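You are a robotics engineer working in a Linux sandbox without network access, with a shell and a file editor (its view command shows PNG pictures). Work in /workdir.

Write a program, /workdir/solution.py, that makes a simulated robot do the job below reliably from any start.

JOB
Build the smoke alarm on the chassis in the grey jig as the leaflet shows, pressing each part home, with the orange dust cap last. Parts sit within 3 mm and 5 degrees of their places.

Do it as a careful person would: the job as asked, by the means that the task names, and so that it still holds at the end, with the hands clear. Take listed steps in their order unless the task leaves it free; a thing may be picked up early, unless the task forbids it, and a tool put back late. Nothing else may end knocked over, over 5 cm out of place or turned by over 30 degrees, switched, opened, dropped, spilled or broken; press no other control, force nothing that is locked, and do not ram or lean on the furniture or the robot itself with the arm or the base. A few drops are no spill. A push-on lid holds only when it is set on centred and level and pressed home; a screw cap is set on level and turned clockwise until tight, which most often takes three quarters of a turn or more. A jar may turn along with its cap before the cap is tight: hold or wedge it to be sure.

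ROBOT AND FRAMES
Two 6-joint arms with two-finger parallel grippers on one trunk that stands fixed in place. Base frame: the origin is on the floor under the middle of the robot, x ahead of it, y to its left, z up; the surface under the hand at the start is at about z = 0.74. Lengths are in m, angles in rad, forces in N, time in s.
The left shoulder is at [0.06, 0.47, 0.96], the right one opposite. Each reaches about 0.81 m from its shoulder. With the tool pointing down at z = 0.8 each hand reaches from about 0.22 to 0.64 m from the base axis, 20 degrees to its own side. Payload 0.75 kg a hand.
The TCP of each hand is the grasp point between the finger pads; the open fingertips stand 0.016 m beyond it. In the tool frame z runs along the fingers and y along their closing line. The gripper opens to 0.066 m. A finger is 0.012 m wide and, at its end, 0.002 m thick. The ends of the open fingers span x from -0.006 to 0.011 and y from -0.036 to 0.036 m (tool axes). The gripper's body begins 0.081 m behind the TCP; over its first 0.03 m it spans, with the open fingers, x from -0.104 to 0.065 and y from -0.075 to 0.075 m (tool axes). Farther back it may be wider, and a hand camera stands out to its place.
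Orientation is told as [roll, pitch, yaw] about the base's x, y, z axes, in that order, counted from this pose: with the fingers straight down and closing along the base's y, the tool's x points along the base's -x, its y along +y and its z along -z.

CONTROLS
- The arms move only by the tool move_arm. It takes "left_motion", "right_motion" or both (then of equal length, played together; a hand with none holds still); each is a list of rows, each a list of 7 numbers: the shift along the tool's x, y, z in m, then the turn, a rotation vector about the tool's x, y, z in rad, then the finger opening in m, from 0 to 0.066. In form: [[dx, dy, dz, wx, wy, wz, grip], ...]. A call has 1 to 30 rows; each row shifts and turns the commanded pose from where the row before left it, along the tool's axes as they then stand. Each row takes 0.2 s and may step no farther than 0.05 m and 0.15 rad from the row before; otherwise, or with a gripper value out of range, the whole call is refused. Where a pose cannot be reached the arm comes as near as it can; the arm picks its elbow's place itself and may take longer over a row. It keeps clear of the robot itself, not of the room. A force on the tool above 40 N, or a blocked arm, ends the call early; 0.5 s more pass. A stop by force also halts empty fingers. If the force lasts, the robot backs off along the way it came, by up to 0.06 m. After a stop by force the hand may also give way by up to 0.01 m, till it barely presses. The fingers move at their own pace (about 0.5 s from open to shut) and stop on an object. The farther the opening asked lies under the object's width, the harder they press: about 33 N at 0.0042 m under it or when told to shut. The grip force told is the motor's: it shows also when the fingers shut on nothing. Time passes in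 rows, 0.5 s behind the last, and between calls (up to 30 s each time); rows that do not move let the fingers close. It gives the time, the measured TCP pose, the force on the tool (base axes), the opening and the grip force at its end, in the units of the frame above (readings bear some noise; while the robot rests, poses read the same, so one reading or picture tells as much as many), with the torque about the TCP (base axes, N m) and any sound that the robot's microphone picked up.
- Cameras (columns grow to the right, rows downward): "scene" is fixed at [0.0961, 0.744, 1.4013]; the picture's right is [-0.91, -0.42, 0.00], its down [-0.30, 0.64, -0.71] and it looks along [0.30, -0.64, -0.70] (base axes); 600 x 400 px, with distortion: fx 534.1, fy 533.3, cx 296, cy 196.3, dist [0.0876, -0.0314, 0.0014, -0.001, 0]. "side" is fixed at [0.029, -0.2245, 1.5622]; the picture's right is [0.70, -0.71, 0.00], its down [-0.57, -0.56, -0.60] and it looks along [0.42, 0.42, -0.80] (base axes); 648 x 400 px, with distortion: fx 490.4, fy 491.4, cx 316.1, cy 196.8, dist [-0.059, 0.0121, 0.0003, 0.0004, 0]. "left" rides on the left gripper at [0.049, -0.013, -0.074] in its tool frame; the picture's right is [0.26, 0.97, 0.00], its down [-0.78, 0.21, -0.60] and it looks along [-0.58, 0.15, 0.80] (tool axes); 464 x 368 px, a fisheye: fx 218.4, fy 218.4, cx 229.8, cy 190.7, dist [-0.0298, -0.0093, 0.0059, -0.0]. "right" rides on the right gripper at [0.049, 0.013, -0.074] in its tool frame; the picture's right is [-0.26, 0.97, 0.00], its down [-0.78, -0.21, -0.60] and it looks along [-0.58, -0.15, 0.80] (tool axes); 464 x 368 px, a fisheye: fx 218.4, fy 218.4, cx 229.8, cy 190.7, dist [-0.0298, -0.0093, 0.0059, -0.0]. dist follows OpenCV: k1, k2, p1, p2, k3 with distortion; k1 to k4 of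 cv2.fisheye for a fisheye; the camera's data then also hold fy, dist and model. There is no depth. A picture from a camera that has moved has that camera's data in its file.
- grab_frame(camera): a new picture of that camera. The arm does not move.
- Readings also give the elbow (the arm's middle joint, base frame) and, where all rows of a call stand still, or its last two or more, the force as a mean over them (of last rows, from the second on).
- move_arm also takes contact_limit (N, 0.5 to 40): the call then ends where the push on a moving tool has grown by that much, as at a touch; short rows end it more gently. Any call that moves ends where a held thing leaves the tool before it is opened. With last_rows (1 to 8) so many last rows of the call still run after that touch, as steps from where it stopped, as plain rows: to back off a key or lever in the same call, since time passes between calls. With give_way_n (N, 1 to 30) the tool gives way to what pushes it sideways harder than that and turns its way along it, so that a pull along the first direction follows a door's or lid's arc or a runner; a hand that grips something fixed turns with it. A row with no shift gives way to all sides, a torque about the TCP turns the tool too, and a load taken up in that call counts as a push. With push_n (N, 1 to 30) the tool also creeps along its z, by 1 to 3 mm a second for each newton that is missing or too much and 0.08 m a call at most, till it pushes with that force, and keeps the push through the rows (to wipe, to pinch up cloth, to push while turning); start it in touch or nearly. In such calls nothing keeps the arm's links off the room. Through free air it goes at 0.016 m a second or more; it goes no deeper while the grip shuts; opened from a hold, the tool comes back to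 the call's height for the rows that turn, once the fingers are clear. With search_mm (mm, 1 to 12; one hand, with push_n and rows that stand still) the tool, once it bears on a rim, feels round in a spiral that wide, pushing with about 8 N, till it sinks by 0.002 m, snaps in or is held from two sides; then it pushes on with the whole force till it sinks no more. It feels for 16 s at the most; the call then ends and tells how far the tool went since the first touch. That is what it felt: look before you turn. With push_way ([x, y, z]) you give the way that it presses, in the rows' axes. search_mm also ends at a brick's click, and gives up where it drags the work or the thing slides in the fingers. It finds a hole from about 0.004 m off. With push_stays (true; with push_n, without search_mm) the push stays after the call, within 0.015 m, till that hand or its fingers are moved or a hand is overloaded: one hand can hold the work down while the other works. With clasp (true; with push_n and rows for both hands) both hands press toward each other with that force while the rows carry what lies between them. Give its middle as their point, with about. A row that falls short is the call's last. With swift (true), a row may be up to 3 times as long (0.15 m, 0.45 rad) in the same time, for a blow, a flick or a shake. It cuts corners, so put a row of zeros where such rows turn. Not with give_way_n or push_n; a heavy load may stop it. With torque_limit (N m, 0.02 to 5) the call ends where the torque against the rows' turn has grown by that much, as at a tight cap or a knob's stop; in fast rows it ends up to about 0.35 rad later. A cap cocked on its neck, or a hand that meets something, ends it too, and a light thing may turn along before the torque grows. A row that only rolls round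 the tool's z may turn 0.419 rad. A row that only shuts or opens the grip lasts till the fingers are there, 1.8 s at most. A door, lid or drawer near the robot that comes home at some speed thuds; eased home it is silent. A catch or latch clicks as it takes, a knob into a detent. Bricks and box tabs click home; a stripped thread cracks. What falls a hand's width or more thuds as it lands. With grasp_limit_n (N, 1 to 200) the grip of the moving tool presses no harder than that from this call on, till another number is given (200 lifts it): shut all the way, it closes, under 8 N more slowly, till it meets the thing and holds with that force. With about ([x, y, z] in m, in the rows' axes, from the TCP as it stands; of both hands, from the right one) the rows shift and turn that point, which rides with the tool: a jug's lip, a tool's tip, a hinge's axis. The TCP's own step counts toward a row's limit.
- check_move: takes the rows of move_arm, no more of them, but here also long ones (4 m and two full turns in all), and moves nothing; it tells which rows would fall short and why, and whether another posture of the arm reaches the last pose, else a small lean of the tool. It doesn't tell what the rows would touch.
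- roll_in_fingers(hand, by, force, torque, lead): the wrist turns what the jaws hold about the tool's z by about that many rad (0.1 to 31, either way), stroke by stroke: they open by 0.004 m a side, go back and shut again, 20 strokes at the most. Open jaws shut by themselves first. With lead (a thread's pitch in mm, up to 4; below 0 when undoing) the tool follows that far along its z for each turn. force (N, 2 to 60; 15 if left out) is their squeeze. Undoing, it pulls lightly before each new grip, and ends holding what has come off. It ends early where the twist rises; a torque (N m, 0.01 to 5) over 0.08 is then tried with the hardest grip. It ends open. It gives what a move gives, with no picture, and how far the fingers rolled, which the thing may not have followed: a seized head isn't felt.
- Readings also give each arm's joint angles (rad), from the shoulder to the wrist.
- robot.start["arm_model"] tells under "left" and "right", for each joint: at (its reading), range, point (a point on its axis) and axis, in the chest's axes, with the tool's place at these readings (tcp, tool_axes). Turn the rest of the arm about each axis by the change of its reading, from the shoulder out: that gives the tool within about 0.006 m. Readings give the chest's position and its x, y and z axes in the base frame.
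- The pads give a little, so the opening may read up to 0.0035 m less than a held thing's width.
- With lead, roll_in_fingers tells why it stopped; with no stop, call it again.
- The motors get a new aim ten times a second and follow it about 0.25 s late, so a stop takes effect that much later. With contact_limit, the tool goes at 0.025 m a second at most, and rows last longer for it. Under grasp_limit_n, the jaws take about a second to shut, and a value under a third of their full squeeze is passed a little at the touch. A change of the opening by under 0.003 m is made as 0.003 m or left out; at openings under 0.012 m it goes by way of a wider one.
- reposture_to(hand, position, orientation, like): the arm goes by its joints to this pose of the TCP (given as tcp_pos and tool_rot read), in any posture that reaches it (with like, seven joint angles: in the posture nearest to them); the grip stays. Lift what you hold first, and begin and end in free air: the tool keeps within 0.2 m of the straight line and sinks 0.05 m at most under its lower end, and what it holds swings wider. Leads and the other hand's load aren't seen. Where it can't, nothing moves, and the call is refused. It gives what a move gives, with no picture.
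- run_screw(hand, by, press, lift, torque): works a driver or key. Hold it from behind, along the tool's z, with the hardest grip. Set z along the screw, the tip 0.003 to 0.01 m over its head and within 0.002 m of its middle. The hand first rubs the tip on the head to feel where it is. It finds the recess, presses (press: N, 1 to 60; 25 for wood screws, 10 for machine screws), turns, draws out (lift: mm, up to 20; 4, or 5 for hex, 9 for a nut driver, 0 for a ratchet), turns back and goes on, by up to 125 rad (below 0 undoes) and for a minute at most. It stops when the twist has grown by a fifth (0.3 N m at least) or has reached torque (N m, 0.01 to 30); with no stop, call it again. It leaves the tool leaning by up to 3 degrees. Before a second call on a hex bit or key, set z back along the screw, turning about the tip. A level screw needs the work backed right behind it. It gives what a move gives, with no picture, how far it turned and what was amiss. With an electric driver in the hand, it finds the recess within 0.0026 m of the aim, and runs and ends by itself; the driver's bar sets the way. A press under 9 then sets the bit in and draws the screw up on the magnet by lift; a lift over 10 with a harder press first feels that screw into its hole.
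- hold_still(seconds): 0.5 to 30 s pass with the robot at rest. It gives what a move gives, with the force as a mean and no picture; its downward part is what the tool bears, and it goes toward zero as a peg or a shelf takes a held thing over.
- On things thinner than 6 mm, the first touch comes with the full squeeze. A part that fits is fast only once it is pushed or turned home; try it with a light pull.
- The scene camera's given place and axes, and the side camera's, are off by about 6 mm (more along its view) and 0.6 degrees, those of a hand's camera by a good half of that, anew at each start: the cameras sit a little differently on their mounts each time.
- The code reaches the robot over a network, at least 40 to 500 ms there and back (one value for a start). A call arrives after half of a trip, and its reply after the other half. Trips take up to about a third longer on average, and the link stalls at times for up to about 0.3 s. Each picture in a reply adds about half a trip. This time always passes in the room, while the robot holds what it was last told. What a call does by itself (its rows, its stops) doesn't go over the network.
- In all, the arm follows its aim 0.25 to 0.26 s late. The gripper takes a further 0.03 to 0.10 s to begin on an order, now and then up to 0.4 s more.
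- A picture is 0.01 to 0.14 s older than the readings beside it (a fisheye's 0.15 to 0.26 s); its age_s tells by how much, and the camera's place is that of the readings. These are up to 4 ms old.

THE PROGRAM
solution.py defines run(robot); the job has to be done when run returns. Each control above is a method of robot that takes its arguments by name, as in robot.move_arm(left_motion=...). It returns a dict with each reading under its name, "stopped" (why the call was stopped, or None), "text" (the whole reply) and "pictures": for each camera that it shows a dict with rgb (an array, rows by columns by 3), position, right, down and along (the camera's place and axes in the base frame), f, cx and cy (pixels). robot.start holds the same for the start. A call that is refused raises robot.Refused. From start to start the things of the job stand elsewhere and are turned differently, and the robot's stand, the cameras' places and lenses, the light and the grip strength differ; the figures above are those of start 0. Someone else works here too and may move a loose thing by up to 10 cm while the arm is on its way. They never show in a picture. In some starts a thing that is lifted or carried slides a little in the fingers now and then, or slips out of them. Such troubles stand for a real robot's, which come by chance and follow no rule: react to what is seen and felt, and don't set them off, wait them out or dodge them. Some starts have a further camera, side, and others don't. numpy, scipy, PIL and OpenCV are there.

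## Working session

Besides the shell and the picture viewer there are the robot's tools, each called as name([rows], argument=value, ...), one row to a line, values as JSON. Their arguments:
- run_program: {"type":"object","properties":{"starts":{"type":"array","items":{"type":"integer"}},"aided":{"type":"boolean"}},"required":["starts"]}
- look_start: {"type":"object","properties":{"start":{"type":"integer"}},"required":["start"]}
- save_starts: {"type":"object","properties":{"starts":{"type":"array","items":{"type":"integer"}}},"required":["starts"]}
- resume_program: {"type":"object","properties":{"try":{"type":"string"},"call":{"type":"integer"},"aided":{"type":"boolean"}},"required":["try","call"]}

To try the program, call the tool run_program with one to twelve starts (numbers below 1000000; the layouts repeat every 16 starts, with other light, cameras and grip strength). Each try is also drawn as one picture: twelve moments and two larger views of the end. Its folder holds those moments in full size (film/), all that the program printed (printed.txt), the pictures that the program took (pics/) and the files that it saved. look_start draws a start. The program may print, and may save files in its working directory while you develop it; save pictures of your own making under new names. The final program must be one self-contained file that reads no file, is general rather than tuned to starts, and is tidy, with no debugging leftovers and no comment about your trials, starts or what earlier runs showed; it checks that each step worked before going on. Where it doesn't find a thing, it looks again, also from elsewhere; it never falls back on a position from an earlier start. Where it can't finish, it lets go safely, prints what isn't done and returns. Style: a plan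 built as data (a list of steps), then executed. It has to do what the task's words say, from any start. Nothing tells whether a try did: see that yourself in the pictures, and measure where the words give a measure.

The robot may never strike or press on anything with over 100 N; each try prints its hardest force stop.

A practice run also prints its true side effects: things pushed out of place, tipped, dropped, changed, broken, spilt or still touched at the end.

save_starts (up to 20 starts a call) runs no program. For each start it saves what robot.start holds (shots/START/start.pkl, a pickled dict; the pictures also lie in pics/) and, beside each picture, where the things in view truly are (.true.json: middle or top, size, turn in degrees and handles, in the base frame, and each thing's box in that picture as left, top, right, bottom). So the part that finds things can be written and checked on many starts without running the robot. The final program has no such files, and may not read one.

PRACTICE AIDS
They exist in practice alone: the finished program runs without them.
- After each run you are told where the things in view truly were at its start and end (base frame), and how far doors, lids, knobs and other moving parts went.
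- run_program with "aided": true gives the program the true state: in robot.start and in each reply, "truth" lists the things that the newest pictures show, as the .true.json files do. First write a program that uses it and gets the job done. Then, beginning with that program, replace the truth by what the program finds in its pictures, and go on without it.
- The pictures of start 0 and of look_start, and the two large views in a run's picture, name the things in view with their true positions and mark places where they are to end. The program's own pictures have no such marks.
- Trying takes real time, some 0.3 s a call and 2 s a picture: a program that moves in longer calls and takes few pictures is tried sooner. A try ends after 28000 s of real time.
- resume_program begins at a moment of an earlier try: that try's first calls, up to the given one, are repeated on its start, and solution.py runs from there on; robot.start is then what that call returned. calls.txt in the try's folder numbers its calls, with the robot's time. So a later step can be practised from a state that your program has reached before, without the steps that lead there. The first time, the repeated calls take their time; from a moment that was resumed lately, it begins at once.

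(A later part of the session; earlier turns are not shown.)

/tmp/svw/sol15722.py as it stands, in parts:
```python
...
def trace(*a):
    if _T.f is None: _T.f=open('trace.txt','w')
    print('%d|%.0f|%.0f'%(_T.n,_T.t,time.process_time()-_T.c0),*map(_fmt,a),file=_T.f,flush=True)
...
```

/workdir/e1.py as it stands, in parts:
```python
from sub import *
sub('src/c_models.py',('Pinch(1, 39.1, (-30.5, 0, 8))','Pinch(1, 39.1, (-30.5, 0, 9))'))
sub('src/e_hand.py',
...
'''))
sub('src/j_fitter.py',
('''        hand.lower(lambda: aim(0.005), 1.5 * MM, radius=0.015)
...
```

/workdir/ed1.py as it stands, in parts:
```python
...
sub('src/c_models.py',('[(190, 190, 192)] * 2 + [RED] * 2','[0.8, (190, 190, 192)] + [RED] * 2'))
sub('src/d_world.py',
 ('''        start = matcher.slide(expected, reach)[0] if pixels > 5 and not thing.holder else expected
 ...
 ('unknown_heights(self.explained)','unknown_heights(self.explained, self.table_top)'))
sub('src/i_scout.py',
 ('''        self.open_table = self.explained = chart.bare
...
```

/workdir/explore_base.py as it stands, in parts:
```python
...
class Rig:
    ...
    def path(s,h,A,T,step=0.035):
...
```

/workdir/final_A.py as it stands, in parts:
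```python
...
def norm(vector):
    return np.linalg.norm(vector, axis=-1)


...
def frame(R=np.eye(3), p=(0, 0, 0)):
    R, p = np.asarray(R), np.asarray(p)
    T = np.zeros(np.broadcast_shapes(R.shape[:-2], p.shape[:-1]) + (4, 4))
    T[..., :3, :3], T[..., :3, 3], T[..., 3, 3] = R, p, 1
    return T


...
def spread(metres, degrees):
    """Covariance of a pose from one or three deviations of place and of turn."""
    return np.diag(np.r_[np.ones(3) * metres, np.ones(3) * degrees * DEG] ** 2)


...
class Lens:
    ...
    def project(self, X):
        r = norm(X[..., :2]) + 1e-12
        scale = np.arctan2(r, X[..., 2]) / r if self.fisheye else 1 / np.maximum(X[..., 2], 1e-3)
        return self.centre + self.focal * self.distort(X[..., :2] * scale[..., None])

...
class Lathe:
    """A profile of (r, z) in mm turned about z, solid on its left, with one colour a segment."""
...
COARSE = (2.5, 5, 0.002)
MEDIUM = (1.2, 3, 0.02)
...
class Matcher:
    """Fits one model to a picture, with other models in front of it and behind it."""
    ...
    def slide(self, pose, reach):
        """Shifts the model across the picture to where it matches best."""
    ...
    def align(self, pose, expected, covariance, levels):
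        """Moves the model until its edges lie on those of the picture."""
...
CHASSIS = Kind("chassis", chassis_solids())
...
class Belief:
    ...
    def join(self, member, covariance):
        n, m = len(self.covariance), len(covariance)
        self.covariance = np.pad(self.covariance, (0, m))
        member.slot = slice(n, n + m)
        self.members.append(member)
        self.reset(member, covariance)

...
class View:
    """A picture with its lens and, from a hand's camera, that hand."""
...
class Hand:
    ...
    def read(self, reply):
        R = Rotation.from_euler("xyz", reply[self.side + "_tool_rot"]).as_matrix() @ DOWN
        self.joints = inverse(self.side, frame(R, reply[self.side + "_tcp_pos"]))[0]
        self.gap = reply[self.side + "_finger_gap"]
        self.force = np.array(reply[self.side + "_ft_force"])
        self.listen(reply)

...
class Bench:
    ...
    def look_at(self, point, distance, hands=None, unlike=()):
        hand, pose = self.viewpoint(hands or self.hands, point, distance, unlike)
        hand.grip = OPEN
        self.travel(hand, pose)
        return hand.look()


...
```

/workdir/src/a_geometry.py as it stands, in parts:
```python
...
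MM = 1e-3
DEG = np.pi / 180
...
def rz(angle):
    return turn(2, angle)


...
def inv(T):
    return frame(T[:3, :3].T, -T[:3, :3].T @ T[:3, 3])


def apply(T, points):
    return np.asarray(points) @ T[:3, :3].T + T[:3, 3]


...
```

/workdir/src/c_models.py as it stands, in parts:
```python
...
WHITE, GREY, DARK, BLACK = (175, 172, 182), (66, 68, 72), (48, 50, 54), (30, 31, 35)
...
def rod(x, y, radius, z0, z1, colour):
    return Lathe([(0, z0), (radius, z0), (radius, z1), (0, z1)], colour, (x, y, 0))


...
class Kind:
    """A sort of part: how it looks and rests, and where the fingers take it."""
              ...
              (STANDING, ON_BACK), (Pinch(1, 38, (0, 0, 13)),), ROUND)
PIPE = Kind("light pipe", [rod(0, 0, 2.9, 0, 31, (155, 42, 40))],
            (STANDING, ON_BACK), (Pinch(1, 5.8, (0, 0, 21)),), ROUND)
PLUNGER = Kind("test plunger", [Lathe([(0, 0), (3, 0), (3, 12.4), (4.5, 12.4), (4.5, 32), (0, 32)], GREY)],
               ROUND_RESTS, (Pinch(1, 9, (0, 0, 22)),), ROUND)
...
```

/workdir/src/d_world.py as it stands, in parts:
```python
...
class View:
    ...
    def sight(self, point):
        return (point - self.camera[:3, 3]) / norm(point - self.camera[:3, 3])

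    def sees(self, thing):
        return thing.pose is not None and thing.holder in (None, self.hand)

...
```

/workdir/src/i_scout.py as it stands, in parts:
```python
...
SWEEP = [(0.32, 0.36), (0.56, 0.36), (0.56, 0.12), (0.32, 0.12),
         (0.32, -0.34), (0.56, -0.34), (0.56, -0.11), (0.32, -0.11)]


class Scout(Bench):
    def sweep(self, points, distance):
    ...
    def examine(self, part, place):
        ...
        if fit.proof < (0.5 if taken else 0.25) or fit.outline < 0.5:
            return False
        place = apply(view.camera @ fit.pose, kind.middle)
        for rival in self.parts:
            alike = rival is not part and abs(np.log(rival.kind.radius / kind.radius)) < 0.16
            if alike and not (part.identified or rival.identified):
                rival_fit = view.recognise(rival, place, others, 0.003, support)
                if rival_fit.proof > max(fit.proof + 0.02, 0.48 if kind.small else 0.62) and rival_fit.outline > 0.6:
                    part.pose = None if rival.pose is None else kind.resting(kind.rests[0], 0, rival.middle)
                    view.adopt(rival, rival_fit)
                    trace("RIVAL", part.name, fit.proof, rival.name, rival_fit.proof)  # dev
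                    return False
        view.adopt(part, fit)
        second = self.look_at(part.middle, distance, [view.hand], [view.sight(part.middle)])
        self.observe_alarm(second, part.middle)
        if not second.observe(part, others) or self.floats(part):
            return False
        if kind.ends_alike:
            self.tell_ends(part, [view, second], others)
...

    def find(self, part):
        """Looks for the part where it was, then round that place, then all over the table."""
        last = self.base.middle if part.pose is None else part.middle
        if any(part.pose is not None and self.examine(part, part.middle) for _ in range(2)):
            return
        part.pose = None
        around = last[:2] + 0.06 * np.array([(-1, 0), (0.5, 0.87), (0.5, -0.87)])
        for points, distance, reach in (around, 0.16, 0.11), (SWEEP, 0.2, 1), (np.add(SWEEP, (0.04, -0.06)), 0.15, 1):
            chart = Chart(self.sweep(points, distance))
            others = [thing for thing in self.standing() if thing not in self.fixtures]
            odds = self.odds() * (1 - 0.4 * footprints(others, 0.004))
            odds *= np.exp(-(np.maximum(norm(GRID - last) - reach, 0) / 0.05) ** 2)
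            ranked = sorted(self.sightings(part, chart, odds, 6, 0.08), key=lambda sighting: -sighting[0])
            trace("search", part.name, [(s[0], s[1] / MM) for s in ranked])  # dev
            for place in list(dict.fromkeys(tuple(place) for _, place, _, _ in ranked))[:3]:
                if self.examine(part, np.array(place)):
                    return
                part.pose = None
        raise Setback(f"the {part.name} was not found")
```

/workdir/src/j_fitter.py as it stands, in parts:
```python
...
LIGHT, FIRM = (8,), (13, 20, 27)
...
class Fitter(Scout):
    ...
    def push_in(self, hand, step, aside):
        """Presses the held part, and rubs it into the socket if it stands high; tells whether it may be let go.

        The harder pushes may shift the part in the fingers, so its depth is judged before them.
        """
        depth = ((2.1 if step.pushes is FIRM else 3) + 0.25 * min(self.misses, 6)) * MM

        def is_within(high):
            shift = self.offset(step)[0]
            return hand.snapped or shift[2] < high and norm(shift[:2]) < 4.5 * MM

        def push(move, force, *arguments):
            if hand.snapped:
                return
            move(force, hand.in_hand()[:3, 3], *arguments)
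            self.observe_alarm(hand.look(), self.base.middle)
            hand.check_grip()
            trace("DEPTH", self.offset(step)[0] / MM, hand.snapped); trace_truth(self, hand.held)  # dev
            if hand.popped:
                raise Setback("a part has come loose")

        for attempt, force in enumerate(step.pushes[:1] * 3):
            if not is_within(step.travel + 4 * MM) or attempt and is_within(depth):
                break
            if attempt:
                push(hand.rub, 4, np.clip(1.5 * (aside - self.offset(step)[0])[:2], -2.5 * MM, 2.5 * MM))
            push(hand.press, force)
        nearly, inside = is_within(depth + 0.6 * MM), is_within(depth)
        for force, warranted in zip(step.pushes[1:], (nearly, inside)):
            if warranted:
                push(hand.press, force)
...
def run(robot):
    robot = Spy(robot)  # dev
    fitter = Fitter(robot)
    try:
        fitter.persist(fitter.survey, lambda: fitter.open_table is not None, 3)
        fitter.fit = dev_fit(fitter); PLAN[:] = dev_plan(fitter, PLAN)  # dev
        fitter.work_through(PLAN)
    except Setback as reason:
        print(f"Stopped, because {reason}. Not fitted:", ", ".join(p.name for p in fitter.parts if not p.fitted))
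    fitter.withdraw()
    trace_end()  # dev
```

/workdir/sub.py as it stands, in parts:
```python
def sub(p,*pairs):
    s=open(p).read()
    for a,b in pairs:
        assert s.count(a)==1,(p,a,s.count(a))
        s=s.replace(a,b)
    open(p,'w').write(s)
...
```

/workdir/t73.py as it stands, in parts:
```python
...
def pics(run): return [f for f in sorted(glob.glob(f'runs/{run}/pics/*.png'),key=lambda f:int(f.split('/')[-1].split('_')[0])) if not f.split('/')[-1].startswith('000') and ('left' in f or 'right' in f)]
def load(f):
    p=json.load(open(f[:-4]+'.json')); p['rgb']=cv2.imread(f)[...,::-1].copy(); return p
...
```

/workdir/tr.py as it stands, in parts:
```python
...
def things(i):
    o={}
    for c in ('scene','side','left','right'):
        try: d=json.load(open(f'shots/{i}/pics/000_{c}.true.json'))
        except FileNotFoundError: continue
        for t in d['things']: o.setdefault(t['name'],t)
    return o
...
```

```bash
cd /workdir && cat src/e_hand.py && sed -n 1,140p src/b_vision.py
```

```text
from d_world import *  # dev

# ---------------------------------------------------------------- arms

TIPS = frame(p=(0.0025, 0, 0.016))
OUTPOSTS = np.array([(0, 0, 0), (0, 0, -216)] + [(x, y, -112) for x in (-106, 62) for y in (-75, 75)]) * MM
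KEEP_OUT = np.array([0.215, 0.208] + [0.17] * 4)
STIFFNESS = np.array([77.0, 216, 220, 46, 76, 10])
ARM_DOUBT = np.r_[[0.04] * 6, [0.002, 0.002, 0.002, 0.004, 0.004, 0.004], [0.006] * 3, [0.002] * 3, [0.004] * 3]
ZEROS, PLAY, BASE_SHIFT, LENS_SHIFT, LENS_TURN = slice(6), slice(6, 12), slice(12, 15), slice(15, 18), slice(18, 21)


class Setback(Exception):
    """Something did not go as planned; the step is taken up again."""


def lead(q, heading):
    """How far the command has to lie from the joints to outweigh gravity, and friction along the heading."""
    elbow = UPPER_ARM @ ry(q[1])[0]
    hand = 0.8 * FOREARM * np.sin(q[1] + q[2]) + 0.06
    sag = np.array([0, 0.005 + 0.0275 * (elbow + hand), 0.03 * hand, 0, 0, 0])
    return (np.array([4.0, 0, 0, 2.5, 2, 4]) * 1e-3 + 0.7 * sag) * heading - sag


class Hand:
    """One arm with its gripper and camera. Its frame lies between the fingertips.

    The errors are those of the joints' zeros, the joints' play, the base's place and the camera's mount.
    """

    def __init__(self, robot, belief, side):
        self.robot, self.belief, self.side = robot, belief, side
        self.errors = np.zeros(len(ARM_DOUBT))
        belief.join(self, np.diag(ARM_DOUBT ** 2))
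        self.grip, self.held, self.taken_from, self.pinch, self.stopped = OPEN, None, None, None, None
        self.snapped = self.popped = False
        self.read(robot.start)
        self.command = self.joints + lead(self.joints, 0)
        self.mount, self.looks = inv(forward(side, self.joints)) @ View(robot.start["pictures"][side]).stated, 1
        self.fingers = Thing(belief, Kind("fingers", finger_solids(OPEN)))
        self.fingers.put(inv(self.mount) @ TIPS, spread(3 * MM, 0.4), self)
        self.last_seen_at = self.joints

    def read(self, reply):
        R = Rotation.from_euler("xyz", reply[self.side + "_tool_rot"]).as_matrix() @ DOWN
        self.joints = inverse(self.side, frame(R, reply[self.side + "_tcp_pos"]))[0]
        self.gap = reply[self.side + "_finger_gap"]
        self.force = np.array(reply[self.side + "_ft_force"])
        self.listen(reply)

    def listen(self, reply):
        heard = str(reply.get("heard"))
        self.snapped |= "snap" in heard or "click" in heard
        self.popped |= "pop" in heard

    def correct(self, change):
        self.errors = self.errors + change

    def lens_on_tool(self, errors):
        return self.mount @ frame(expm(errors[LENS_TURN]), errors[LENS_SHIFT])

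    def camera(self, joints=None, errors=None):
        joints = self.joints if joints is None else joints
        errors = self.errors if errors is None else errors
        tool = forward(self.side, joints + errors[ZEROS] + errors[PLAY])
        return shifted(tool @ self.lens_on_tool(errors), errors[BASE_SHIFT])

    def pose(self, joints=None):
        return self.camera(joints) @ self.fingers.pose

    def solve(self, T):
        """The joint readings at which the hand is at T, and the reach that this takes."""
        tool = shifted(T @ inv(self.lens_on_tool(self.errors) @ self.fingers.pose), -self.errors[BASE_SHIFT])
        joints, reach = inverse(self.side, tool, 0.599)
        return joints - self.errors[ZEROS] - self.errors[PLAY], reach

    def strain(self, T, spare=0.0):
        """A cost for the posture at T: infinite without that much reach to spare, and high near the limits."""
        q, reach = self.solve(T)
        q = np.moveaxis(q, -1, 0)
        from_trunk = (T[..., 0, :3] @ OUTPOSTS.T + T[..., 0, 3:] - KEEP_OUT).min(-1) - spare / 2
        allowed = ((reach < 0.596 - spare) & (reach > 0.24 + spare) & (q[1] < 1.21 - 3 * spare) & (from_trunk > 0)
                   & (np.abs(q[3]) < 2.1 - 10 * spare) & (np.abs(q[4] - 1.15) < 1 - 6 * spare)
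                   & (np.abs(q[5]) < 3 - 10 * spare))
        cost = (np.maximum(reach - 0.565, 0) / 0.018) ** 2 + (np.maximum(0.33 - reach, 0) / 0.06) ** 2
        cost += (np.maximum(q[1] - 1.1, 0) / 0.04) ** 2 + (np.maximum(0.5 - q[4], 0) / 0.25) ** 2
        cost += 0.05 * q[5] ** 2 + 0.2 * q[3] ** 2 + (np.maximum(0.015 - from_trunk, 0) / 0.006) ** 2
        return np.where(allowed, cost, np.inf)

    def look(self):
        self.listen(reply := self.robot.grab_frame(camera=self.side))
        picture = reply["pictures"][self.side]
        self.looks += 1
        mount, pivot = inv(forward(self.side, self.joints)) @ View(picture).stated, self.mount[:3, 3]
        self.mount = moved(self.mount, step_to(mount, self.mount, pivot) / self.looks, pivot)
        view = View(picture, self)
        kept = 0.85 * np.exp(-np.abs(view.joints - self.last_seen_at).sum() / 0.7)
        play = np.arange(self.slot.start, self.slot.stop)[PLAY]
        self.errors[PLAY] *= kept
        self.belief.covariance[play] *= kept
        self.belief.covariance[:, play] *= kept
        self.belief.covariance[play, play] += (1 - kept ** 2) * ARM_DOUBT[PLAY] ** 2
        self.joints = self.last_seen_at = view.joints
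        self.fingers.solids = view.fingers
        trace_view(view)  # dev
        return view

    def find_fingers(self, view):
        """Shifts the model of the fingers until it covers the dark part of the picture."""
        grey = view.rgb.max(-1)
        dark = np.where(grey < 0.45 * np.percentile(grey[view.lens.clear], 75), 1, -2) * view.lens.clear

        def overlap(pose):
            return dark[Canvas(view, (0, 0, *view.lens.size), 1).draw([(view.fingers, pose)]).face > 0].sum()

        pose = stated = inv(self.mount) @ TIPS
        for stride in np.array([5, 4, 3, 3, 2, 2, 1, 1]) * MM:
            for axis in pose[:3, :3].T:
                pose = max((shifted(pose, axis * stride * way) for way in (0, -1, 1)), key=overlap)
        self.fingers.put(pose, spread(2 * MM, 0.4), self)
        self.errors[LENS_SHIFT] = stated[:3, 3] - pose[:3, 3]

    def follow(self, path, still=1, free=True):
        """Plays a path of joint readings. In free air, what a joint is left short of is learnt."""
        commands, at, heading = [self.command], self.joints, np.zeros(6)
        for q in path:
            moving = np.abs(q - at) > 6e-4
            heading, at = np.where(moving, np.sign(q - at), heading), np.where(moving, q, at)
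            commands.append(np.where(moving, q + lead(q, heading), commands[-1]))
        before = self.joints
        ran = self.play(commands[1:] + commands[-1:] * still)
        ran = ran and not (free and norm(self.force) > 27)
        if free and ran:
            share = 1.0 if norm(at - before) > 0.15 else 0.6
            self.command = self.command + share * np.abs(heading) * (self.joints - at)
        trace_move(self, before, path, commands, heading, not ran, free)  # dev
        if free and not ran:
            raise Setback(self.stopped or "a hand did not get where it was sent")

    def play(self, commands, **options):
        """Sends joint commands as rows; tells whether they all ran."""
        rows = []
        for a, b in zip([self.command] + commands, commands):
            for pieces in itertools.count(1):
                poses = [forward(self.side, q) for q in np.linspace(a, b, pieces + 1)]
                steps = [inv(A) @ B for A, B in zip(poses, poses[1:])]
                steps = np.array([np.r_[step[:3, 3], logm(step[:3, :3])] for step in steps])
                if norm(steps[:, :3]).max() < 0.049 and norm(steps[:, 3:]).max() < 0.148:
                    break
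            rows += [[*map(float, step), self.grip] for step in steps]
        for first in range(0, len(rows), 30):
            try:
                reply = self.robot.move_arm(**{self.side + "_motion": rows[first:first + 30]}, **options)
            except self.robot.Refused as refusal:
                raise Setback(f"a move was refused: {refusal}") from refusal
            self.read(reply)
            trace_reply(reply)  # dev
            self.stopped = reply["stopped"]
            if reply["stopped"] or "out of reach" in reply["text"]:
                self.command = self.joints + (0 if reply["stopped"] else lead(self.joints, 0))
                return False
        self.command = commands[-1]
        return True

    def line(self, start, goal, stride):
        """Joint readings that take the tips along a straight line while the wrist turns evenly."""
        a, b = self.pose(start), goal
        end = self.solve(goal)[0]
        count = int(max(norm(b[:3, 3] - a[:3, 3]) / stride, norm(end - start) / 0.135)) + 1
        path = []
        for share in np.arange(1, count + 1) / count:
            q = start + share * (end - start)
            on_line = frame(self.pose(q)[:3, :3], a[:3, 3] + share * (b[:3, 3] - a[:3, 3]))
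            bent, reach = self.solve(on_line)
            path.append(bent if 0.25 < reach < 0.598 and np.abs(bent - q).max() < 0.4 else q)
        return path

    def go(self, *poses, stride=0.035, **options):
        path = [self.joints]
        for T in poses:
            path += self.line(path[-1], T, stride)
        if norm(self.pose(path[-2])[:3, 3] - poses[-1][:3, 3]) > 0.008 or norm(path[-1] - path[-2]) > 0.04:
            path[-1:] = [path[-2] + share * (path[-1] - path[-2]) for share in (0.65, 0.92, 1)]
        self.follow(path[1:], **options)

    def lag(self):
        return forward(self.side, self.command)[:3, 3] - forward(self.side, self.joints)[:3, 3]

    def lower(self, aim, tolerance, gate=0.0, point=(0, 0, 0), radius=0.0, watch=None):
        """Creeps down to the pose that aim gives; tells whether the hand was held up on the way.

        The point has to be in line within the tolerance as it passes the gate, a height over the aim, and less
        so above and below it. The joints stick and jump, so the steps are small and the wrist alone steers.
        How far the command leads shoulder and elbow on the way tells where it lies more exactly.
        """
        start, origin, height, leads = self.lag(), self.joints, np.inf, []
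        for count in range(70):
            if watch and count % 2 and height > gate - 5 * MM:
                watch()
            pivot, lag = apply(self.pose(), point), self.lag() - start
            error = step_to(aim(), self.pose(), pivot)
            height, off = -error[2], norm(error[[0, 1, 5]] * (1, 1, radius))
            allowed = tolerance * (1 + count / 40) + 0.15 * abs(height - gate)
            trace("    creep", count, (-error[:3] / MM).round(1), error[5] / DEG, "lag", (lag / MM).round(1), self.force)  # dev
            held_up = lag[2] < (-12 if height > gate + 3 * MM else -8) * MM or norm(lag[:2]) > 12 * MM
            if held_up or height < 0.5 * MM and off < allowed:
                break
            if lag[2] > -2.5 * MM:
                leads.append(self.command - self.joints)
            sink = min(np.clip(0.25 * abs(height - gate), MM, 3 * MM), height + 0.3 * MM) * (off < allowed)
            command = inverse(self.side, raised(forward(self.side, self.command), -sink))[0]
            if off > 0.6 * (allowed if height < gate else tolerance):
                wrist = jacobian(self.pose, self.joints, pivot)[[0, 1, 5], 3:]
                command[3:] += 0.5 * np.linalg.solve(wrist.T @ wrist + 1e-3 * np.eye(3), wrist.T @ error[[0, 1, 5]])
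            if not self.play([command] * 2):
                raise Setback(self.stopped or "a pose was out of reach")
        if len(leads) > 6:
            surplus = np.mean(leads, 0) - lead(self.joints, np.tanh((self.joints - origin) / 0.01))
            self.command = self.command - surplus * (0, 1, 1, 0, 0, 0)
            trace("    rebase", surplus * 1e3)  # dev
        return held_up

    def bearing(self, force, point):
        """The command that strains the soft joints so that a point of the hand's frame pushes straight down."""
        strain = -force * jacobian(self.pose, self.joints, apply(self.pose(), point))[2] / STIFFNESS
        return self.joints + lead(self.joints, np.tanh(strain / 0.01)) + strain

    def press(self, force, point):
        end = self.bearing(force, point)
        self.play(list(np.linspace(self.command, end, 9)[1:]) + [end] * 2)
        trace("press", force, self.force)  # dev
        self.relax()

    def rub(self, force, point, shift):
        """Bears down while the wrist circles and urges the point along, so that a part on a rim slips in."""
        end, share = self.bearing(force, point), np.linspace(0, 1, 25)
        wrist = np.linalg.pinv(jacobian(self.pose, self.joints, apply(self.pose(), point))[[0, 1, 5], 3:])
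        circle = 2.5 * MM * np.c_[np.cos(6 * np.pi * share), np.sin(6 * np.pi * share)]
        circling = end + np.pad(np.sin(np.pi * share)[:, None] * (circle + shift) @ wrist[:, :2].T, ((0, 0), (3, 0)))
        self.play([*np.linspace(self.command, end, 5)[1:], *circling])
        trace("rub", force, self.force, self.snapped)  # dev
        self.relax()

    def relax(self):
        self.play(list(np.linspace(self.command, self.joints + lead(self.joints, 0), 4)[1:]))

    def set_grip(self, opening, **options):
        self.grip = float(np.clip(opening, 0, OPEN))
        self.play([self.command] * 2, **options)

    def grips(self):
        return max(self.pinch.width - self.pinch.give, 1.2 * MM) < self.gap < self.pinch.width + 2.5 * MM

    def check_grip(self):
        if not self.grips():
            raise Setback(f"the {self.held.name} has left the fingers")

    def in_camera(self, covariance, drop=0.0):
        """A covariance in the hand's axes, and a further deviation up or down, in the camera's axes."""
        axes, up = np.kron(np.eye(2), self.fingers.pose[:3, :3]), np.r_[self.camera()[2, :3], 0, 0, 0]
        return axes @ covariance @ axes.T + np.outer(up, up) * drop ** 2

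    def take(self, part):
        """Notes the part as held: the pads have squared it, pushed it to their middle and squeezed a thin wall."""
        self.taken_from = part.pose
        pose, closing = inv(self.pose()) @ part.pose, np.eye(3)[1]
        across = pose[:3, self.pinch.axis]
        if self.pinch.round:
            across = closing - pose[:3, 2] * pose[1, 2]
        pinched = apply(pose, self.pinch.point)
        pose = moved(pose, np.r_[0, -pinched[1], 0, logm(swing(across * np.sign(across[1]), closing))], pinched)
        part.put(self.fingers.pose @ pose, self.in_camera(spread([MM, 0.4 * MM, MM], [1.5, 3, 1.5])), self)
        if self.pinch.thin_walled:
            part.solids = [Squeezed(solid, pose[1, :3], MM / part.kind.radius) for solid in part.kind.solids]
        self.held = part

    def let_go(self, covariance):
        part, self.held = self.held, None
        part.solids = part.kind.solids
        part.put(part.world_pose(), covariance)

    def in_hand(self):
        return inv(self.fingers.pose) @ self.held.pose

    def pose_for(self, target):
        """Where the hand has to be for what it holds to be at the target."""
        return target @ inv(self.in_hand())
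from a_geometry import *  # dev

# ---------------------------------------------------------------- cameras and drawing


class Lens:
    """Projection of one camera."""

    def __init__(self, picture):
        self.fisheye = picture.get("model") == "fisheye"
        self.focal = np.array([picture["f"], picture.get("fy", picture["f"])])
        self.centre = np.array([picture["cx"], picture["cy"]])
        self.k = np.r_[picture.get("dist", []), np.zeros(5)]
        self.size = picture["rgb"].shape[1::-1]
        self.grids = {}
        self.clear = self.rays(1)[2] > (np.cos(1.07) if self.fisheye else 0)

    def distort(self, xy):
        k, x, y = self.k, xy[..., 0], xy[..., 1]
        r2 = np.minimum(x * x + y * y, 3 if self.fisheye else 1)
        if self.fisheye:
            return xy * (1 + r2 * (k[0] + r2 * (k[1] + r2 * (k[2] + r2 * k[3]))))[..., None]
        scale = 1 + r2 * (k[0] + r2 * (k[1] + r2 * k[4]))
        return np.stack([x * scale + 2 * k[2] * x * y + k[3] * (r2 + 2 * x * x),
                         y * scale + 2 * k[3] * x * y + k[2] * (r2 + 2 * y * y)], -1)

    def project(self, X):
        r = norm(X[..., :2]) + 1e-12
        scale = np.arctan2(r, X[..., 2]) / r if self.fisheye else 1 / np.maximum(X[..., 2], 1e-3)
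        return self.centre + self.focal * self.distort(X[..., :2] * scale[..., None])

    def unproject(self, pixels):
        xy = seen = (pixels - self.centre) / self.focal
        for _ in range(6):
            xy = xy + seen - self.distort(xy)
        r = norm(xy)[..., None] + 1e-12
        angle = r if self.fisheye else np.arctan(r)
        return np.concatenate([xy / r * np.sin(angle), np.cos(angle)], -1)

    def rays(self, fine):
        """Ray directions, fine by fine to a pixel."""
        if fine not in self.grids:
            grid = np.meshgrid(*[(np.arange(n * fine) + 0.5) / fine - 0.5 for n in self.size])
            self.grids[fine] = np.ascontiguousarray(self.unproject(np.stack(grid, -1)).transpose(2, 0, 1), np.float32)
        return self.grids[fine]

    def window(self, X, margin, within=None):
        """Pixel box round the points, or None if they are out of view."""
        x0, y0, x1, y1 = within or (0, 0, *self.size)
        pixels = self.project(X)
        low = np.floor(pixels.min(0) - margin).astype(int)
        high = np.ceil(pixels.max(0) + margin + 1).astype(int)
        box = max(low[0], x0), max(low[1], y0), min(high[0], x1), min(high[1], y1)
        return box if box[2] > box[0] and box[3] > box[1] else None

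    def flow(self, X, pivot):
        """Pixel motion of points for each part of a step about the pivot."""
        pixels = self.project(X)
        shift = np.stack([(self.project(X + 1e-5 * axis) - pixels) / 1e-5 for axis in np.eye(3)], -1)
        return np.concatenate([shift, np.cross((X - pivot)[:, None], shift)], -1)


class Convex:
    """A convex solid from its corners in mm."""
    polished = False

    def __init__(self, corners, colour):
        corners = np.array(corners, float) * MM
        planes = ConvexHull(corners).equations
        planes = planes[np.unique(planes.round(4) + 0.0, axis=0, return_index=True)[1]]
        self.normals, self.offsets = planes[:, :3].astype(np.float32), -planes[:, 3]
        self.colours = [colour] * len(planes)
        self.points = np.unique(((corners[:, None] + corners) / 2).reshape(-1, 3), axis=0)

    def hits(self, eye, rays):
        gap = (self.offsets - self.normals @ eye).astype(np.float32)
        front = np.flatnonzero(gap < 0)
        if len(front):
            nearness = self.normals @ rays / gap[:, None]
            entry = nearness[front].min(0)
            hit = np.flatnonzero(entry > np.maximum(nearness[gap >= 0].max(0), 0))
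            face = front[nearness[:, hit][front].argmin(0)]
            yield hit, 1 / entry[hit], face, self.normals[face].T


class Lathe:
    """A profile of (r, z) in mm turned about z, solid on its left, with one colour a segment."""

    def __init__(self, profile, colours, at=(0, 0, 0), R=np.eye(3), holes=(), arc=None, polished=False):
        self.polished = polished
        self.profile = np.array(profile, np.float32) * MM
        self.colours = colours if isinstance(colours, list) else [colours] * (len(profile) - 1)
        self.at, self.R, self.holes, self.arc = np.array(at) * MM, R, np.array(holes) * MM, arc
        angles = np.arange(16) * np.pi / 8 if arc is None else np.linspace(-arc, arc, 5)
        ring = [(r * np.cos(a), r * np.sin(a), z) for a in angles for r, z in self.profile]
        self.points = np.unique(np.array(ring) @ R.T + self.at, axis=0)

    def hits(self, eye, rays):
        ex, ey, ez = (self.R.T @ (eye - self.at)).astype(np.float32)
        dx, dy, dz = self.R.T.astype(np.float32) @ rays
        aa, bb, cc = dx * dx + dy * dy, ex * dx + ey * dy, ex * ex + ey * ey
        for face, ((r0, z0), (r1, z1)) in enumerate(zip(self.profile, self.profile[1:])):
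            if z0 == z1:
                if (ez - z0) * (r0 - r1) <= 0:
                    continue
                t = (z0 - ez) / dz
                level, low, high = cc + t * (2 * bb + t * aa), min(r0, r1) ** 2, max(r0, r1) ** 2
            else:
                slope = (r1 - r0) / (z1 - z0)
                e = r0 + slope * (ez - z0)
                a, b = aa - slope * slope * dz * dz, bb - slope * e * dz
                t = (-b - np.sign(z1 - z0) * np.sqrt(b * b - a * (cc - e * e))) / a
                level, low, high = ez + t * dz, min(z0, z1), max(z0, z1)
            hit = np.flatnonzero((t > 0) & (level >= low) & (level <= high))
            t = t[hit]
            x, y = ex + t * dx[hit], ey + t * dy[hit]
            keep = np.abs(np.arctan2(y, x)) < self.arc if self.arc else np.ones(len(hit), bool)
            for hx, hy, radius in self.holes:
                keep &= np.hypot(x - hx, y - hy) > radius
            hit, t, x, y = hit[keep], t[keep], x[keep], y[keep]
            length = np.hypot(r1 - r0, z1 - z0)
            out = (z1 - z0) / length / (np.hypot(x, y) + 1e-9)
            normals = np.stack([x * out, y * out, np.full(len(hit), (r0 - r1) / length)])
            yield hit, t, np.full(len(hit), face), self.R @ normals


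class Squeezed:
    """A solid that is narrower by a share along a level direction, and wider by as much across it."""

    def __init__(self, solid, direction, share):
        across = np.cross(UP, direction)
        stretch = np.eye(3) + share * (np.outer(across, across) - np.outer(direction, direction))
        self.solid, self.back = solid, np.linalg.inv(stretch).astype(np.float32)
        self.colours, self.polished, self.points = solid.colours, solid.polished, solid.points @ stretch

    def hits(self, eye, rays):
        return self.solid.hits(self.back @ eye, self.back @ rays)


class Canvas:
```

```bash
cd /workdir && cat tq.sh tg.sh; ls -d */ | head -30; ls tries 2>/dev/null | tail -60; cat sub.py; cat t20.sh; cat t71.py | head -30
```

```text
#!/bin/bash
# tq.sh run_start from to [pattern] [width]
awk -F'|' -v a=$2 -v b=$3 '$1>=a&&$1<=b' runs/$1/trace.txt | grep -E "${4:-plan|gripped|in hand|fitting cost|OFFSET|DESCEND|press|tip at|TRUTH|DONE|SETBACK|REPLY|RIVAL|search}" | sed 's/^\([0-9]*\)|[0-9]*|[0-9]*/\1/' | cut -c1-${5:-130}
#!/bin/bash
# tg.sh run_start pattern [width]
grep -E "$2" runs/$1/trace.txt | cut -c1-${3:-170}
fits/
pics/
runs/
shots/
src/
src_bak_0525/
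src_bak_0730/
src_bak_0915/
src_bak_1100/
src_bak_1300/
start0/
v/
def sub(p,*pairs):
    s=open(p).read()
    for a,b in pairs:
        assert s.count(a)==1,(p,a,s.count(a))
        s=s.replace(a,b)
    open(p,'w').write(s)
def between(p,a,b,new):
    s=open(p).read(); i=s.index(a); j=s.index(b,i)
    open(p,'w').write(s[:i]+new+s[j:])
python t20.py 0 $1 > o1.txt & python t20.py 1 $1 > o2.txt; wait; cat o1.txt o2.txt
from t35 import *
for lay in range(16):
    job=truth_job(lay)
    part=job.things[BOARD]; job.open_table=job.open_table|footprints([part],.014); job.explain([part],.024)
    n=len(job.stops(part,[STANDING])); n2=len(job.free_spots(COVER.radius+.018)); n3=len(job.free_spots(0.03))
    T=plan_transfer(job.hands,part,job.seat(PLAN[0]),PLAN[0].lean,job.stops(part,[STANDING]),job.relief(part),[])
    print(lay,n,n2,n3,T.hand.side,(T.grasp[:3,3]/MM).round(1),T.stop is not None,flush=True)
h=job.hands[0]; h.gap=0.03; job.note_snag(h); print(np.argwhere(job.felt>TABLE).mean(0),h.pose()[:3,3],(job.felt>TABLE).sum(), job.relief().height(h.pose()[:3,3]+h.pose()[:3,1]*.016,0))
```

```bash
cd /workdir && ls runs | tail -50 | tr '\n' ' '; cat > t80.py <<'E'
import glob,re,os
for d in sorted(glob.glob('runs/03[0-5]*')+glob.glob('runs/02[6-9]*')):
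    f=d+'/trace.txt'
    if not os.path.exists(f): continue
    L=open(f).read().split('\n')
    on=False; out=[]
    for l in L:
        if 'DONE' in l:
            if 'insect screen' in l: on=True; continue
            if on and ('light pipe' in l or 'plunger' in l):
                out.append('|DONE|')
                if 'plunger' in l: on=False
        if not on: continue
        m=re.search(r'DEPTH \[\s*(\S+)\s+(\S+)\s+(\S+)\s*\]',l)
        if m: out.append('d%s'%m.group(3).strip(',]'))
        elif 'DESCEND' in l: out.append('DESC')
        elif re.search(r'\| *rub ',l) or ' rub ' in l: out.append('RUB')
        elif 'SETBACK' in l: out.append('SB')
    if out: print(d[5:],' '.join(out))
E
python t80.py
```

```text
029_start45 029_start46 029_start47 029_start48 029_start49 029_start50 029_start54 029_start55 029_start56 030_start8 030_start9 031_start58 031_start60 031_start61 031_start62 031_start66 031_start67 031_start68 031_start69 031_start70 031_start71 031_start72 031_start73 032_start70 033_start70 034_start70 035_start80 035_start81 035_start83 035_start84 035_start86 035_start87 035_start88 035_start90 035_start91 035_start92 035_start94 035_start95 036_start200 036_start201 036_start202 036_start203 036_start204 036_start205 036_start206 036_start207 036_start208 036_start209 036_start210 036_start211 026_start35 DESC d0.86 |DONE| DESC d1.23 |DONE|
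026_start36 DESC d1.55 |DONE| DESC d-0.51 |DONE|
026_start37 DESC d1.68 |DONE| DESC d0.2 |DONE|
026_start39 DESC d0.45 |DONE| SB SB SB SB SB SB SB SB SB SB SB SB SB SB SB SB SB SB SB SB
026_start41 DESC d0.74 |DONE| DESC d1.99 |DONE|
029_start43 DESC d1.47 |DONE| DESC d-0.33 |DONE|
029_start45 DESC d6.58 d2.18 |DONE| DESC d-0.17 |DONE|
029_start47 DESC d-5.71 |DONE| DESC d1.7 |DONE|
029_start48 DESC d-1.6 |DONE| DESC d-1.08 |DONE|
029_start49 DESC d1.46 |DONE| DESC d0.18 |DONE|
029_start50 SB DESC d-1.56 |DONE| DESC d1.3 |DONE|
029_start54 DESC d3.52 d2.71 |DONE| DESC d-0.82 |DONE|
029_start55 DESC d-0.05 |DONE| DESC d-1.22 |DONE|
029_start56 DESC d0 |DONE| DESC d2.75 |DONE|
031_start58 DESC d2.05 |DONE| DESC d1.76 |DONE|
031_start60 DESC d-0.83 |DONE| DESC d-1.01 |DONE|
031_start61 DESC d1.35 |DONE| DESC d-1.59 |DONE|
031_start66 DESC d-2.03 |DONE| DESC d-0.01 |DONE|
031_start67 DESC d0.83 |DONE| DESC d0.33 |DONE|
031_start68 DESC d1.16 |DONE| DESC d1.83 |DONE|
031_start69 DESC d1.19 |DONE| DESC d-0.34 |DONE|
031_start70 DESC d2.07 |DONE| DESC d-2.19 |DONE|
031_start71 DESC d0.34 |DONE| DESC d-1.67 |DONE|
031_start72 DESC d0.16 |DONE| DESC d-0.13 |DONE|
031_start73 DESC d-1.37 |DONE| DESC d1.08 |DONE|
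035_start80 DESC d14.99 RUB d14.88 d5.64 SB SB DESC d1.12 |DONE| DESC d-1.11 |DONE|
035_start81 DESC d0.46 |DONE| DESC d-0.05 |DONE|
035_start84 DESC d0.33 |DONE| DESC d1.45 |DONE|
035_start86 DESC d1 |DONE| DESC d-2.92 |DONE|
035_start87 DESC d0.11 |DONE| DESC d-1.75 |DONE|
035_start88 DESC d0.37 |DONE| DESC d1.12 |DONE|
035_start90 DESC d1.86 |DONE| DESC d-0.41 |DONE|
035_start91 DESC d1.89 |DONE| DESC d-0.48 |DONE|
035_start92 DESC d2.52 |DONE| DESC d-1.31 |DONE|
035_start94 DESC d3.78 RUB d2.56 d3.71 RUB d4.72 d2.65 |DONE| DESC d-1.65 |DONE|
035_start95 DESC d-0.82 |DONE| DESC d-0.48 |DONE|
```

```bash
cd /workdir && cat t73.py | head -30; ls shots | tr '\n' ' '; ls shots/0; sed -n 1,25p t35.py
```

```text
"plunger of start 207: where it was, from the chassis' pose in each picture"
import glob,json,cv2,numpy as np,importlib.util,sys
spec=importlib.util.spec_from_file_location('A','final_A.py'); A=importlib.util.module_from_spec(spec); sys.modules['A']=A; spec.loader.exec_module(A)
from A import *
def pics(run): return [f for f in sorted(glob.glob(f'runs/{run}/pics/*.png'),key=lambda f:int(f.split('/')[-1].split('_')[0])) if not f.split('/')[-1].startswith('000') and ('left' in f or 'right' in f)]
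def load(f):
    p=json.load(open(f[:-4]+'.json')); p['rgb']=cv2.imread(f)[...,::-1].copy(); return p
if __name__=='__main__':
  F=pics('036_start207')
  # disc centre pixel and the tip pixel
  for n in (279,281,290,293,294,295,296,297,300,312,313,314,315,316,317,318):
    p=load(F[n-1]); v=View(p); T=v.stated
    im=cv2.cvtColor(p['rgb'],cv2.COLOR_RGB2GRAY)
    ray=T[:3,:3]@v.lens.unproject(np.array([235.5,161.5]))
    print(n,F[n-1].split('/')[-1],(T[:3,3]*1e3).round(1),'ray',ray.round(3),'at z=789',((T[:3,3]+ray*(0.789-T[2,3])/ray[2])*1e3).round(1),'range',round((0.789-T[2,3])/ray[2]*1e3,1))
0 1 10 100 101 102 103 104 105 106 107 108 109 11 110 111 112 113 114 115 116 117 12 13 14 15 2 27 3 31 4 5 6 7 8 9 pics
start.pkl
"planner over layouts with true poses"
from sv import *
import time,tr,glob
def truth_job(lay):
    f=f'/tmp/svw/stock{lay}.pkl'; K=pickle.load(open(f if os.path.exists(f) else '/tmp/svw/stock1.pkl','rb'))
    job,views,ex,D=load(K['path'],False); TT=tr.things(lay)
    TT.setdefault('alarm chassis',dict(centre=[.47,.09,.758],yaw=-90,tilt=0))
    for k,th in job.things.items():
        t=TT[NAMES[k]]; c=np.array(t['centre']); R=rz(t['yaw']*DEG)
        if k in(SENSOR,EMITTER): R=R@rx(np.pi/2); R=R@rz(np.pi/2) if abs(c[2]-.746)<5e-4 else R
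        if k is CELL: R=R@rx(-np.pi/2)
        if k is HORN and t['tilt']>80: R=R@rx(np.pi/2)
        P=frame(R,c-R@k.middle)
        if k in(CHASSIS,HOLDER,REST): P=frame(R,[c[0],c[1],TABLE])
        th.put(P,spread(.001,1))
    if os.path.exists(f): job.ground,job.open_table=K['ground'],K['open']
    else: job.ground=bare_table(); job.open_table=GRID[...,0]>0.2
    job.explained=(job.ground[::2,::2]<TABLE+.001)&(GRID[...,0]>0.2)
    return job
if __name__=='__main__':
  lays=[int(a) for a in sys.argv[1].split(',')]
  for a in sys.argv[2:]: exec(a)
  for lay in lays:
    job=truth_job(lay); o=[]; t0=time.time()
    for step in PLAN:
```

```bash
cd /workdir && cp -r src src_bak_1415 && python - <<'E'
from sub import *
sub('src/c_models.py',
 ('''PIPE = Kind("light pipe", [rod(0, 0, 2.9, 0, 31, (155, 42, 40))],
''','''PIPE = Kind("light pipe", [Lathe([(0, 0), (1.6, 0), (2.9, 1.9), (2.9, 29.1), (1.6, 31), (0, 31)], (155, 42, 40))],
'''),
 ('''[Lathe([(0, 0), (3, 0), (3, 12.4), (4.5, 12.4), (4.5, 32), (0, 32)], GREY)],''',
  '''[Lathe([(0, 0), (3, 0), (3, 12.9), (4.5, 12.9), (4.5, 29), (3, 32), (0, 32)], GREY)],'''))
sub('src/j_fitter.py',
 ('''        The harder pushes may shift the part in the fingers, so its depth is judged before them.
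        """
        depth = ((2.1 if step.pushes is FIRM else 3) + 0.25 * min(self.misses, 6)) * MM
''','''        The harder pushes may shift the part in the fingers, so its depth is judged before them.
        A slender part would jam aslant if it were forced on the rim, so it is pressed only once it is well in.
        """
        depth, reach = ((2.1 if step.pushes is FIRM else 3) + 0.25 * min(self.misses, 6)) * MM, step.travel + 4 * MM
        if step.kind.slender:
            depth = reach = (7 + 0.5 * min(self.misses, 6)) * MM
'''),
 ('''            if not is_within(step.travel + 4 * MM) or attempt and is_within(depth):''','''            if not is_within(reach) or attempt and is_within(depth):'''),
 ('''    except Setback as reason:
        print(''','''    except (Setback, Halt) as reason:
        print('''))
sub('src/e_hand.py',
 ('''    """Something did not go as planned; the step is taken up again."""
''','''    """Something did not go as planned; the step is taken up again."""


class Halt(Exception):
    """Going on would only do harm."""
'''))
sub('src/d_world.py',
 ('''    def sees(self, thing):''','''    def brightness(self, points):
        pixels = self.lens.project(apply(inv(self.camera), points)).round().astype(int)
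        columns, rows = np.clip(pixels, 0, np.array(self.lens.size) - 1).T
        return self.rgb[rows, columns].mean(1)

    def sees(self, thing):'''))
sub('src/i_scout.py',
 ('''         (0.32, -0.34), (0.56, -0.34), (0.56, -0.11), (0.32, -0.11)]
''','''         (0.32, -0.34), (0.56, -0.34), (0.56, -0.11), (0.32, -0.11)]
RIM = rz(np.arange(0, 360, 10) * DEG) @ (47, 0, 21) * MM
JIG_CORNERS = np.array([(x, y, 7.8) for x in (-53, 53) for y in (-48, 48)]) * MM
'''),
 ('''    def find(self, part):
''','''    def check_jig(self):
        """Halts the work unless one of three views shows the alarm's white rim in the grey jig."""
        lines = []
        for _ in range(3):
            view = self.look_at(self.base.middle, 0.12, unlike=lines)
            lines.append(view.sight(self.base.middle))
            rim, jig = (view.brightness(apply(self.base.pose, points)) for points in (RIM, JIG_CORNERS))
            trace("JIG", np.percentile(rim, 70) / np.percentile(jig, 40), jig)  # dev
            if np.percentile(rim, 70) > 1.28 * np.percentile(jig, 40):
                return
        raise Halt("the chassis has left its jig")

    def find(self, part):
'''),
 ('''        part.pose = None
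        around =''','''        part.pose = None
        self.check_jig()
        around ='''))
E
grep -n "def rz" -A8 src/a_geometry.py; grep -n "def rx" -B12 -A5 src/a_geometry.py; cat tr.py | head -60; grep -n "def dev_fit" -A25 *.py | head -60
```

```text
48:def rz(angle):
49-    return turn(2, angle)
50-
51-
52-def expm(vector):
53-    return cv2.Rodrigues(np.asarray(vector, float))[0]
54-
55-
56-def logm(R):
28-def turn(axis, angle):
29-    """Rotation about one coordinate axis; takes arrays of angles too."""
30-    angle = np.asarray(angle, float)
31-    i, j = (axis + 1) % 3, (axis + 2) % 3
32-    R = np.zeros(angle.shape + (3, 3))
33-    R[..., axis, axis] = 1
34-    R[..., i, i] = R[..., j, j] = np.cos(angle)
35-    R[..., j, i] = np.sin(angle)
36-    R[..., i, j] = -np.sin(angle)
37-    return R
38-
39-
40:def rx(angle):
41-    return turn(0, angle)
42-
43-
44-def ry(angle):
45-    return turn(1, angle)
import json,glob,pickle,numpy as np
def things(i):
    o={}
    for c in ('scene','side','left','right'):
        try: d=json.load(open(f'shots/{i}/pics/000_{c}.true.json'))
        except FileNotFoundError: continue
        for t in d['things']: o.setdefault(t['name'],t)
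    return o
def load(i): return pickle.load(open(f'shots/{i}/start.pkl','rb'))
x0.py:26:def dev_fit(job):
x0.py-27-    fit=job.fit; adv=job.advance; n0=[0]
x0.py-28-    def advance(step):
x0.py-29-        if _T.n>650 or _T.n-n0[0]>170: raise Cap()
x0.py-30-        adv(step)
x0.py-31-    job.advance=advance
x0.py-32-    def f(step):
x0.py-33-        n0[0]=_T.n; t0=_T.t
x0.py-34-        try:
x0.py-35-            try: fit(step)
x0.py-36-            except Cap: raise Setback('dev cap')
x0.py-37-        except Setback as e:
x0.py-38-            trace_end()
x0.py-39-            if not SUB: raise
x0.py-40-            print('FAILED',step.kind.name,e); job.withdraw()
x0.py-41-        print('%s %d/%.0f'%(step.kind.name.split()[-1][:4],_T.n-n0[0],_T.t-t0),end='; ')
x0.py-42-        trace_end()
x0.py-43-    return f
```

```bash
cd /workdir && cat > t81.py <<'E'
from t73 import *
import tr,os
RIM = rz(np.arange(0, 360, 10) * DEG) @ (47, 0, 21) * MM
JIG_CORNERS = np.array([(x, y, 7.8) for x in (-53, 53) for y in (-48, 48)]) * MM
def score(f,c,yaw):
    p=json.load(open(f[:-4]+'.json'))
    d=np.array([c[0],c[1],.75])-np.array(p['position'])
    if not(0.17<norm(d)<0.27) or d@p['along']/norm(d)<0.93: return None
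    view=View(load(f)); pose=inv(view.stated)@frame(rz(yaw*DEG),(c[0],c[1],.74))
    jig=CHASSIS.solids[:4]
    M=Matcher(view,jig,CHASSIS.middle,pose,[],70,None); pose,s=M.slide(pose,40)
    M=Matcher(view,jig,CHASSIS.middle,pose,[],30,None); pose=M.align(pose,pose,spread(8*MM,4),[COARSE,COARSE,MEDIUM]).pose
    def bright(P):
        px=np.clip(view.lens.project(apply(pose,P)).round().astype(int),0,np.array(view.lens.size)-1); return view.rgb[px[:,1],px[:,0]].mean(1)
    return round(float(np.percentile(bright(RIM),70)/np.percentile(bright(JIG_CORNERS),40)),2)
for d in sorted(glob.glob('runs/03[56]_*'))[int(sys.argv[1])::2]:
    run=d[5:]; lay=int(run.split('start')[1])%16
    t=tr.things(lay).get('alarm chassis',dict(centre=[.47,.09,.758],yaw=-90))
    F=pics(run); o=[]
    for i,f in enumerate(F):
        if len(o) and i-o[-1][0]<12 and i>25: continue
        s=score(f,t['centre'],t['yaw'])
        if s: o.append((i,s))
    print(run,'min',min(s for _,s in o),' '.join('%d:%.1f'%x for x in o),flush=True)
E
(python t81.py 0 > o1.txt & python t81.py 1 > o2.txt; wait); cat o1.txt o2.txt | sort
```

```text
035_start80 min 0.43 111:1.7 152:2.1 207:1.2 280:0.4 311:1.5 323:2.0 340:1.7 363:1.5
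035_start81 min 1.01 25:2.6 70:1.0 219:1.7 293:1.6 321:1.1 351:2.1
035_start84 min 1.28 53:2.3 93:1.3 203:2.7 294:1.8 313:1.6 335:1.5 403:2.0
035_start87 min 1.46 222:1.8 261:1.6 284:1.5 296:1.5 323:2.1
035_start90 min 1.38 214:3.1 242:1.5 258:1.6 289:1.7 327:1.4
035_start92 min 0.67 50:3.4 174:0.9 241:0.7 266:2.4 285:1.4 297:1.6
035_start95 min 1.46 171:1.6 199:3.3 247:1.7 272:1.5 305:2.1
036_start201 min 1.21 68:1.2 102:1.8 265:1.6 344:2.3
036_start203 min 1.02 115:2.1 163:2.1 198:2.8 236:1.6 260:1.0 272:1.9 290:2.0
036_start205 min 0.59 47:1.8 91:2.5 175:0.6 205:1.1 256:1.1 273:14.0 298:1.9 381:1.9 410:2.6
036_start207 min 0.92 178:1.6 203:4.0 217:0.9 252:1.6 270:1.6 297:3.3 317:1.0 338:1.5 355:1.4 385:0.9 400:1.2
036_start209 min 1.26 25:2.7 171:2.0 197:2.0 291:1.5 313:1.3 345:2.0
036_start211 min 0.79 75:0.9 107:1.9 153:1.7 261:0.8 294:2.1 312:1.3Traceback (most recent call last):
  File "/workdir/t81.py", line 24, in <module>
    print(run,'min',min(s for _,s in o),' '.join('%d:%.1f'%x for x in o),flush=True)
                    ~~~^^^^^^^^^^^^^^^^
ValueError: min() iterable argument is empty
```

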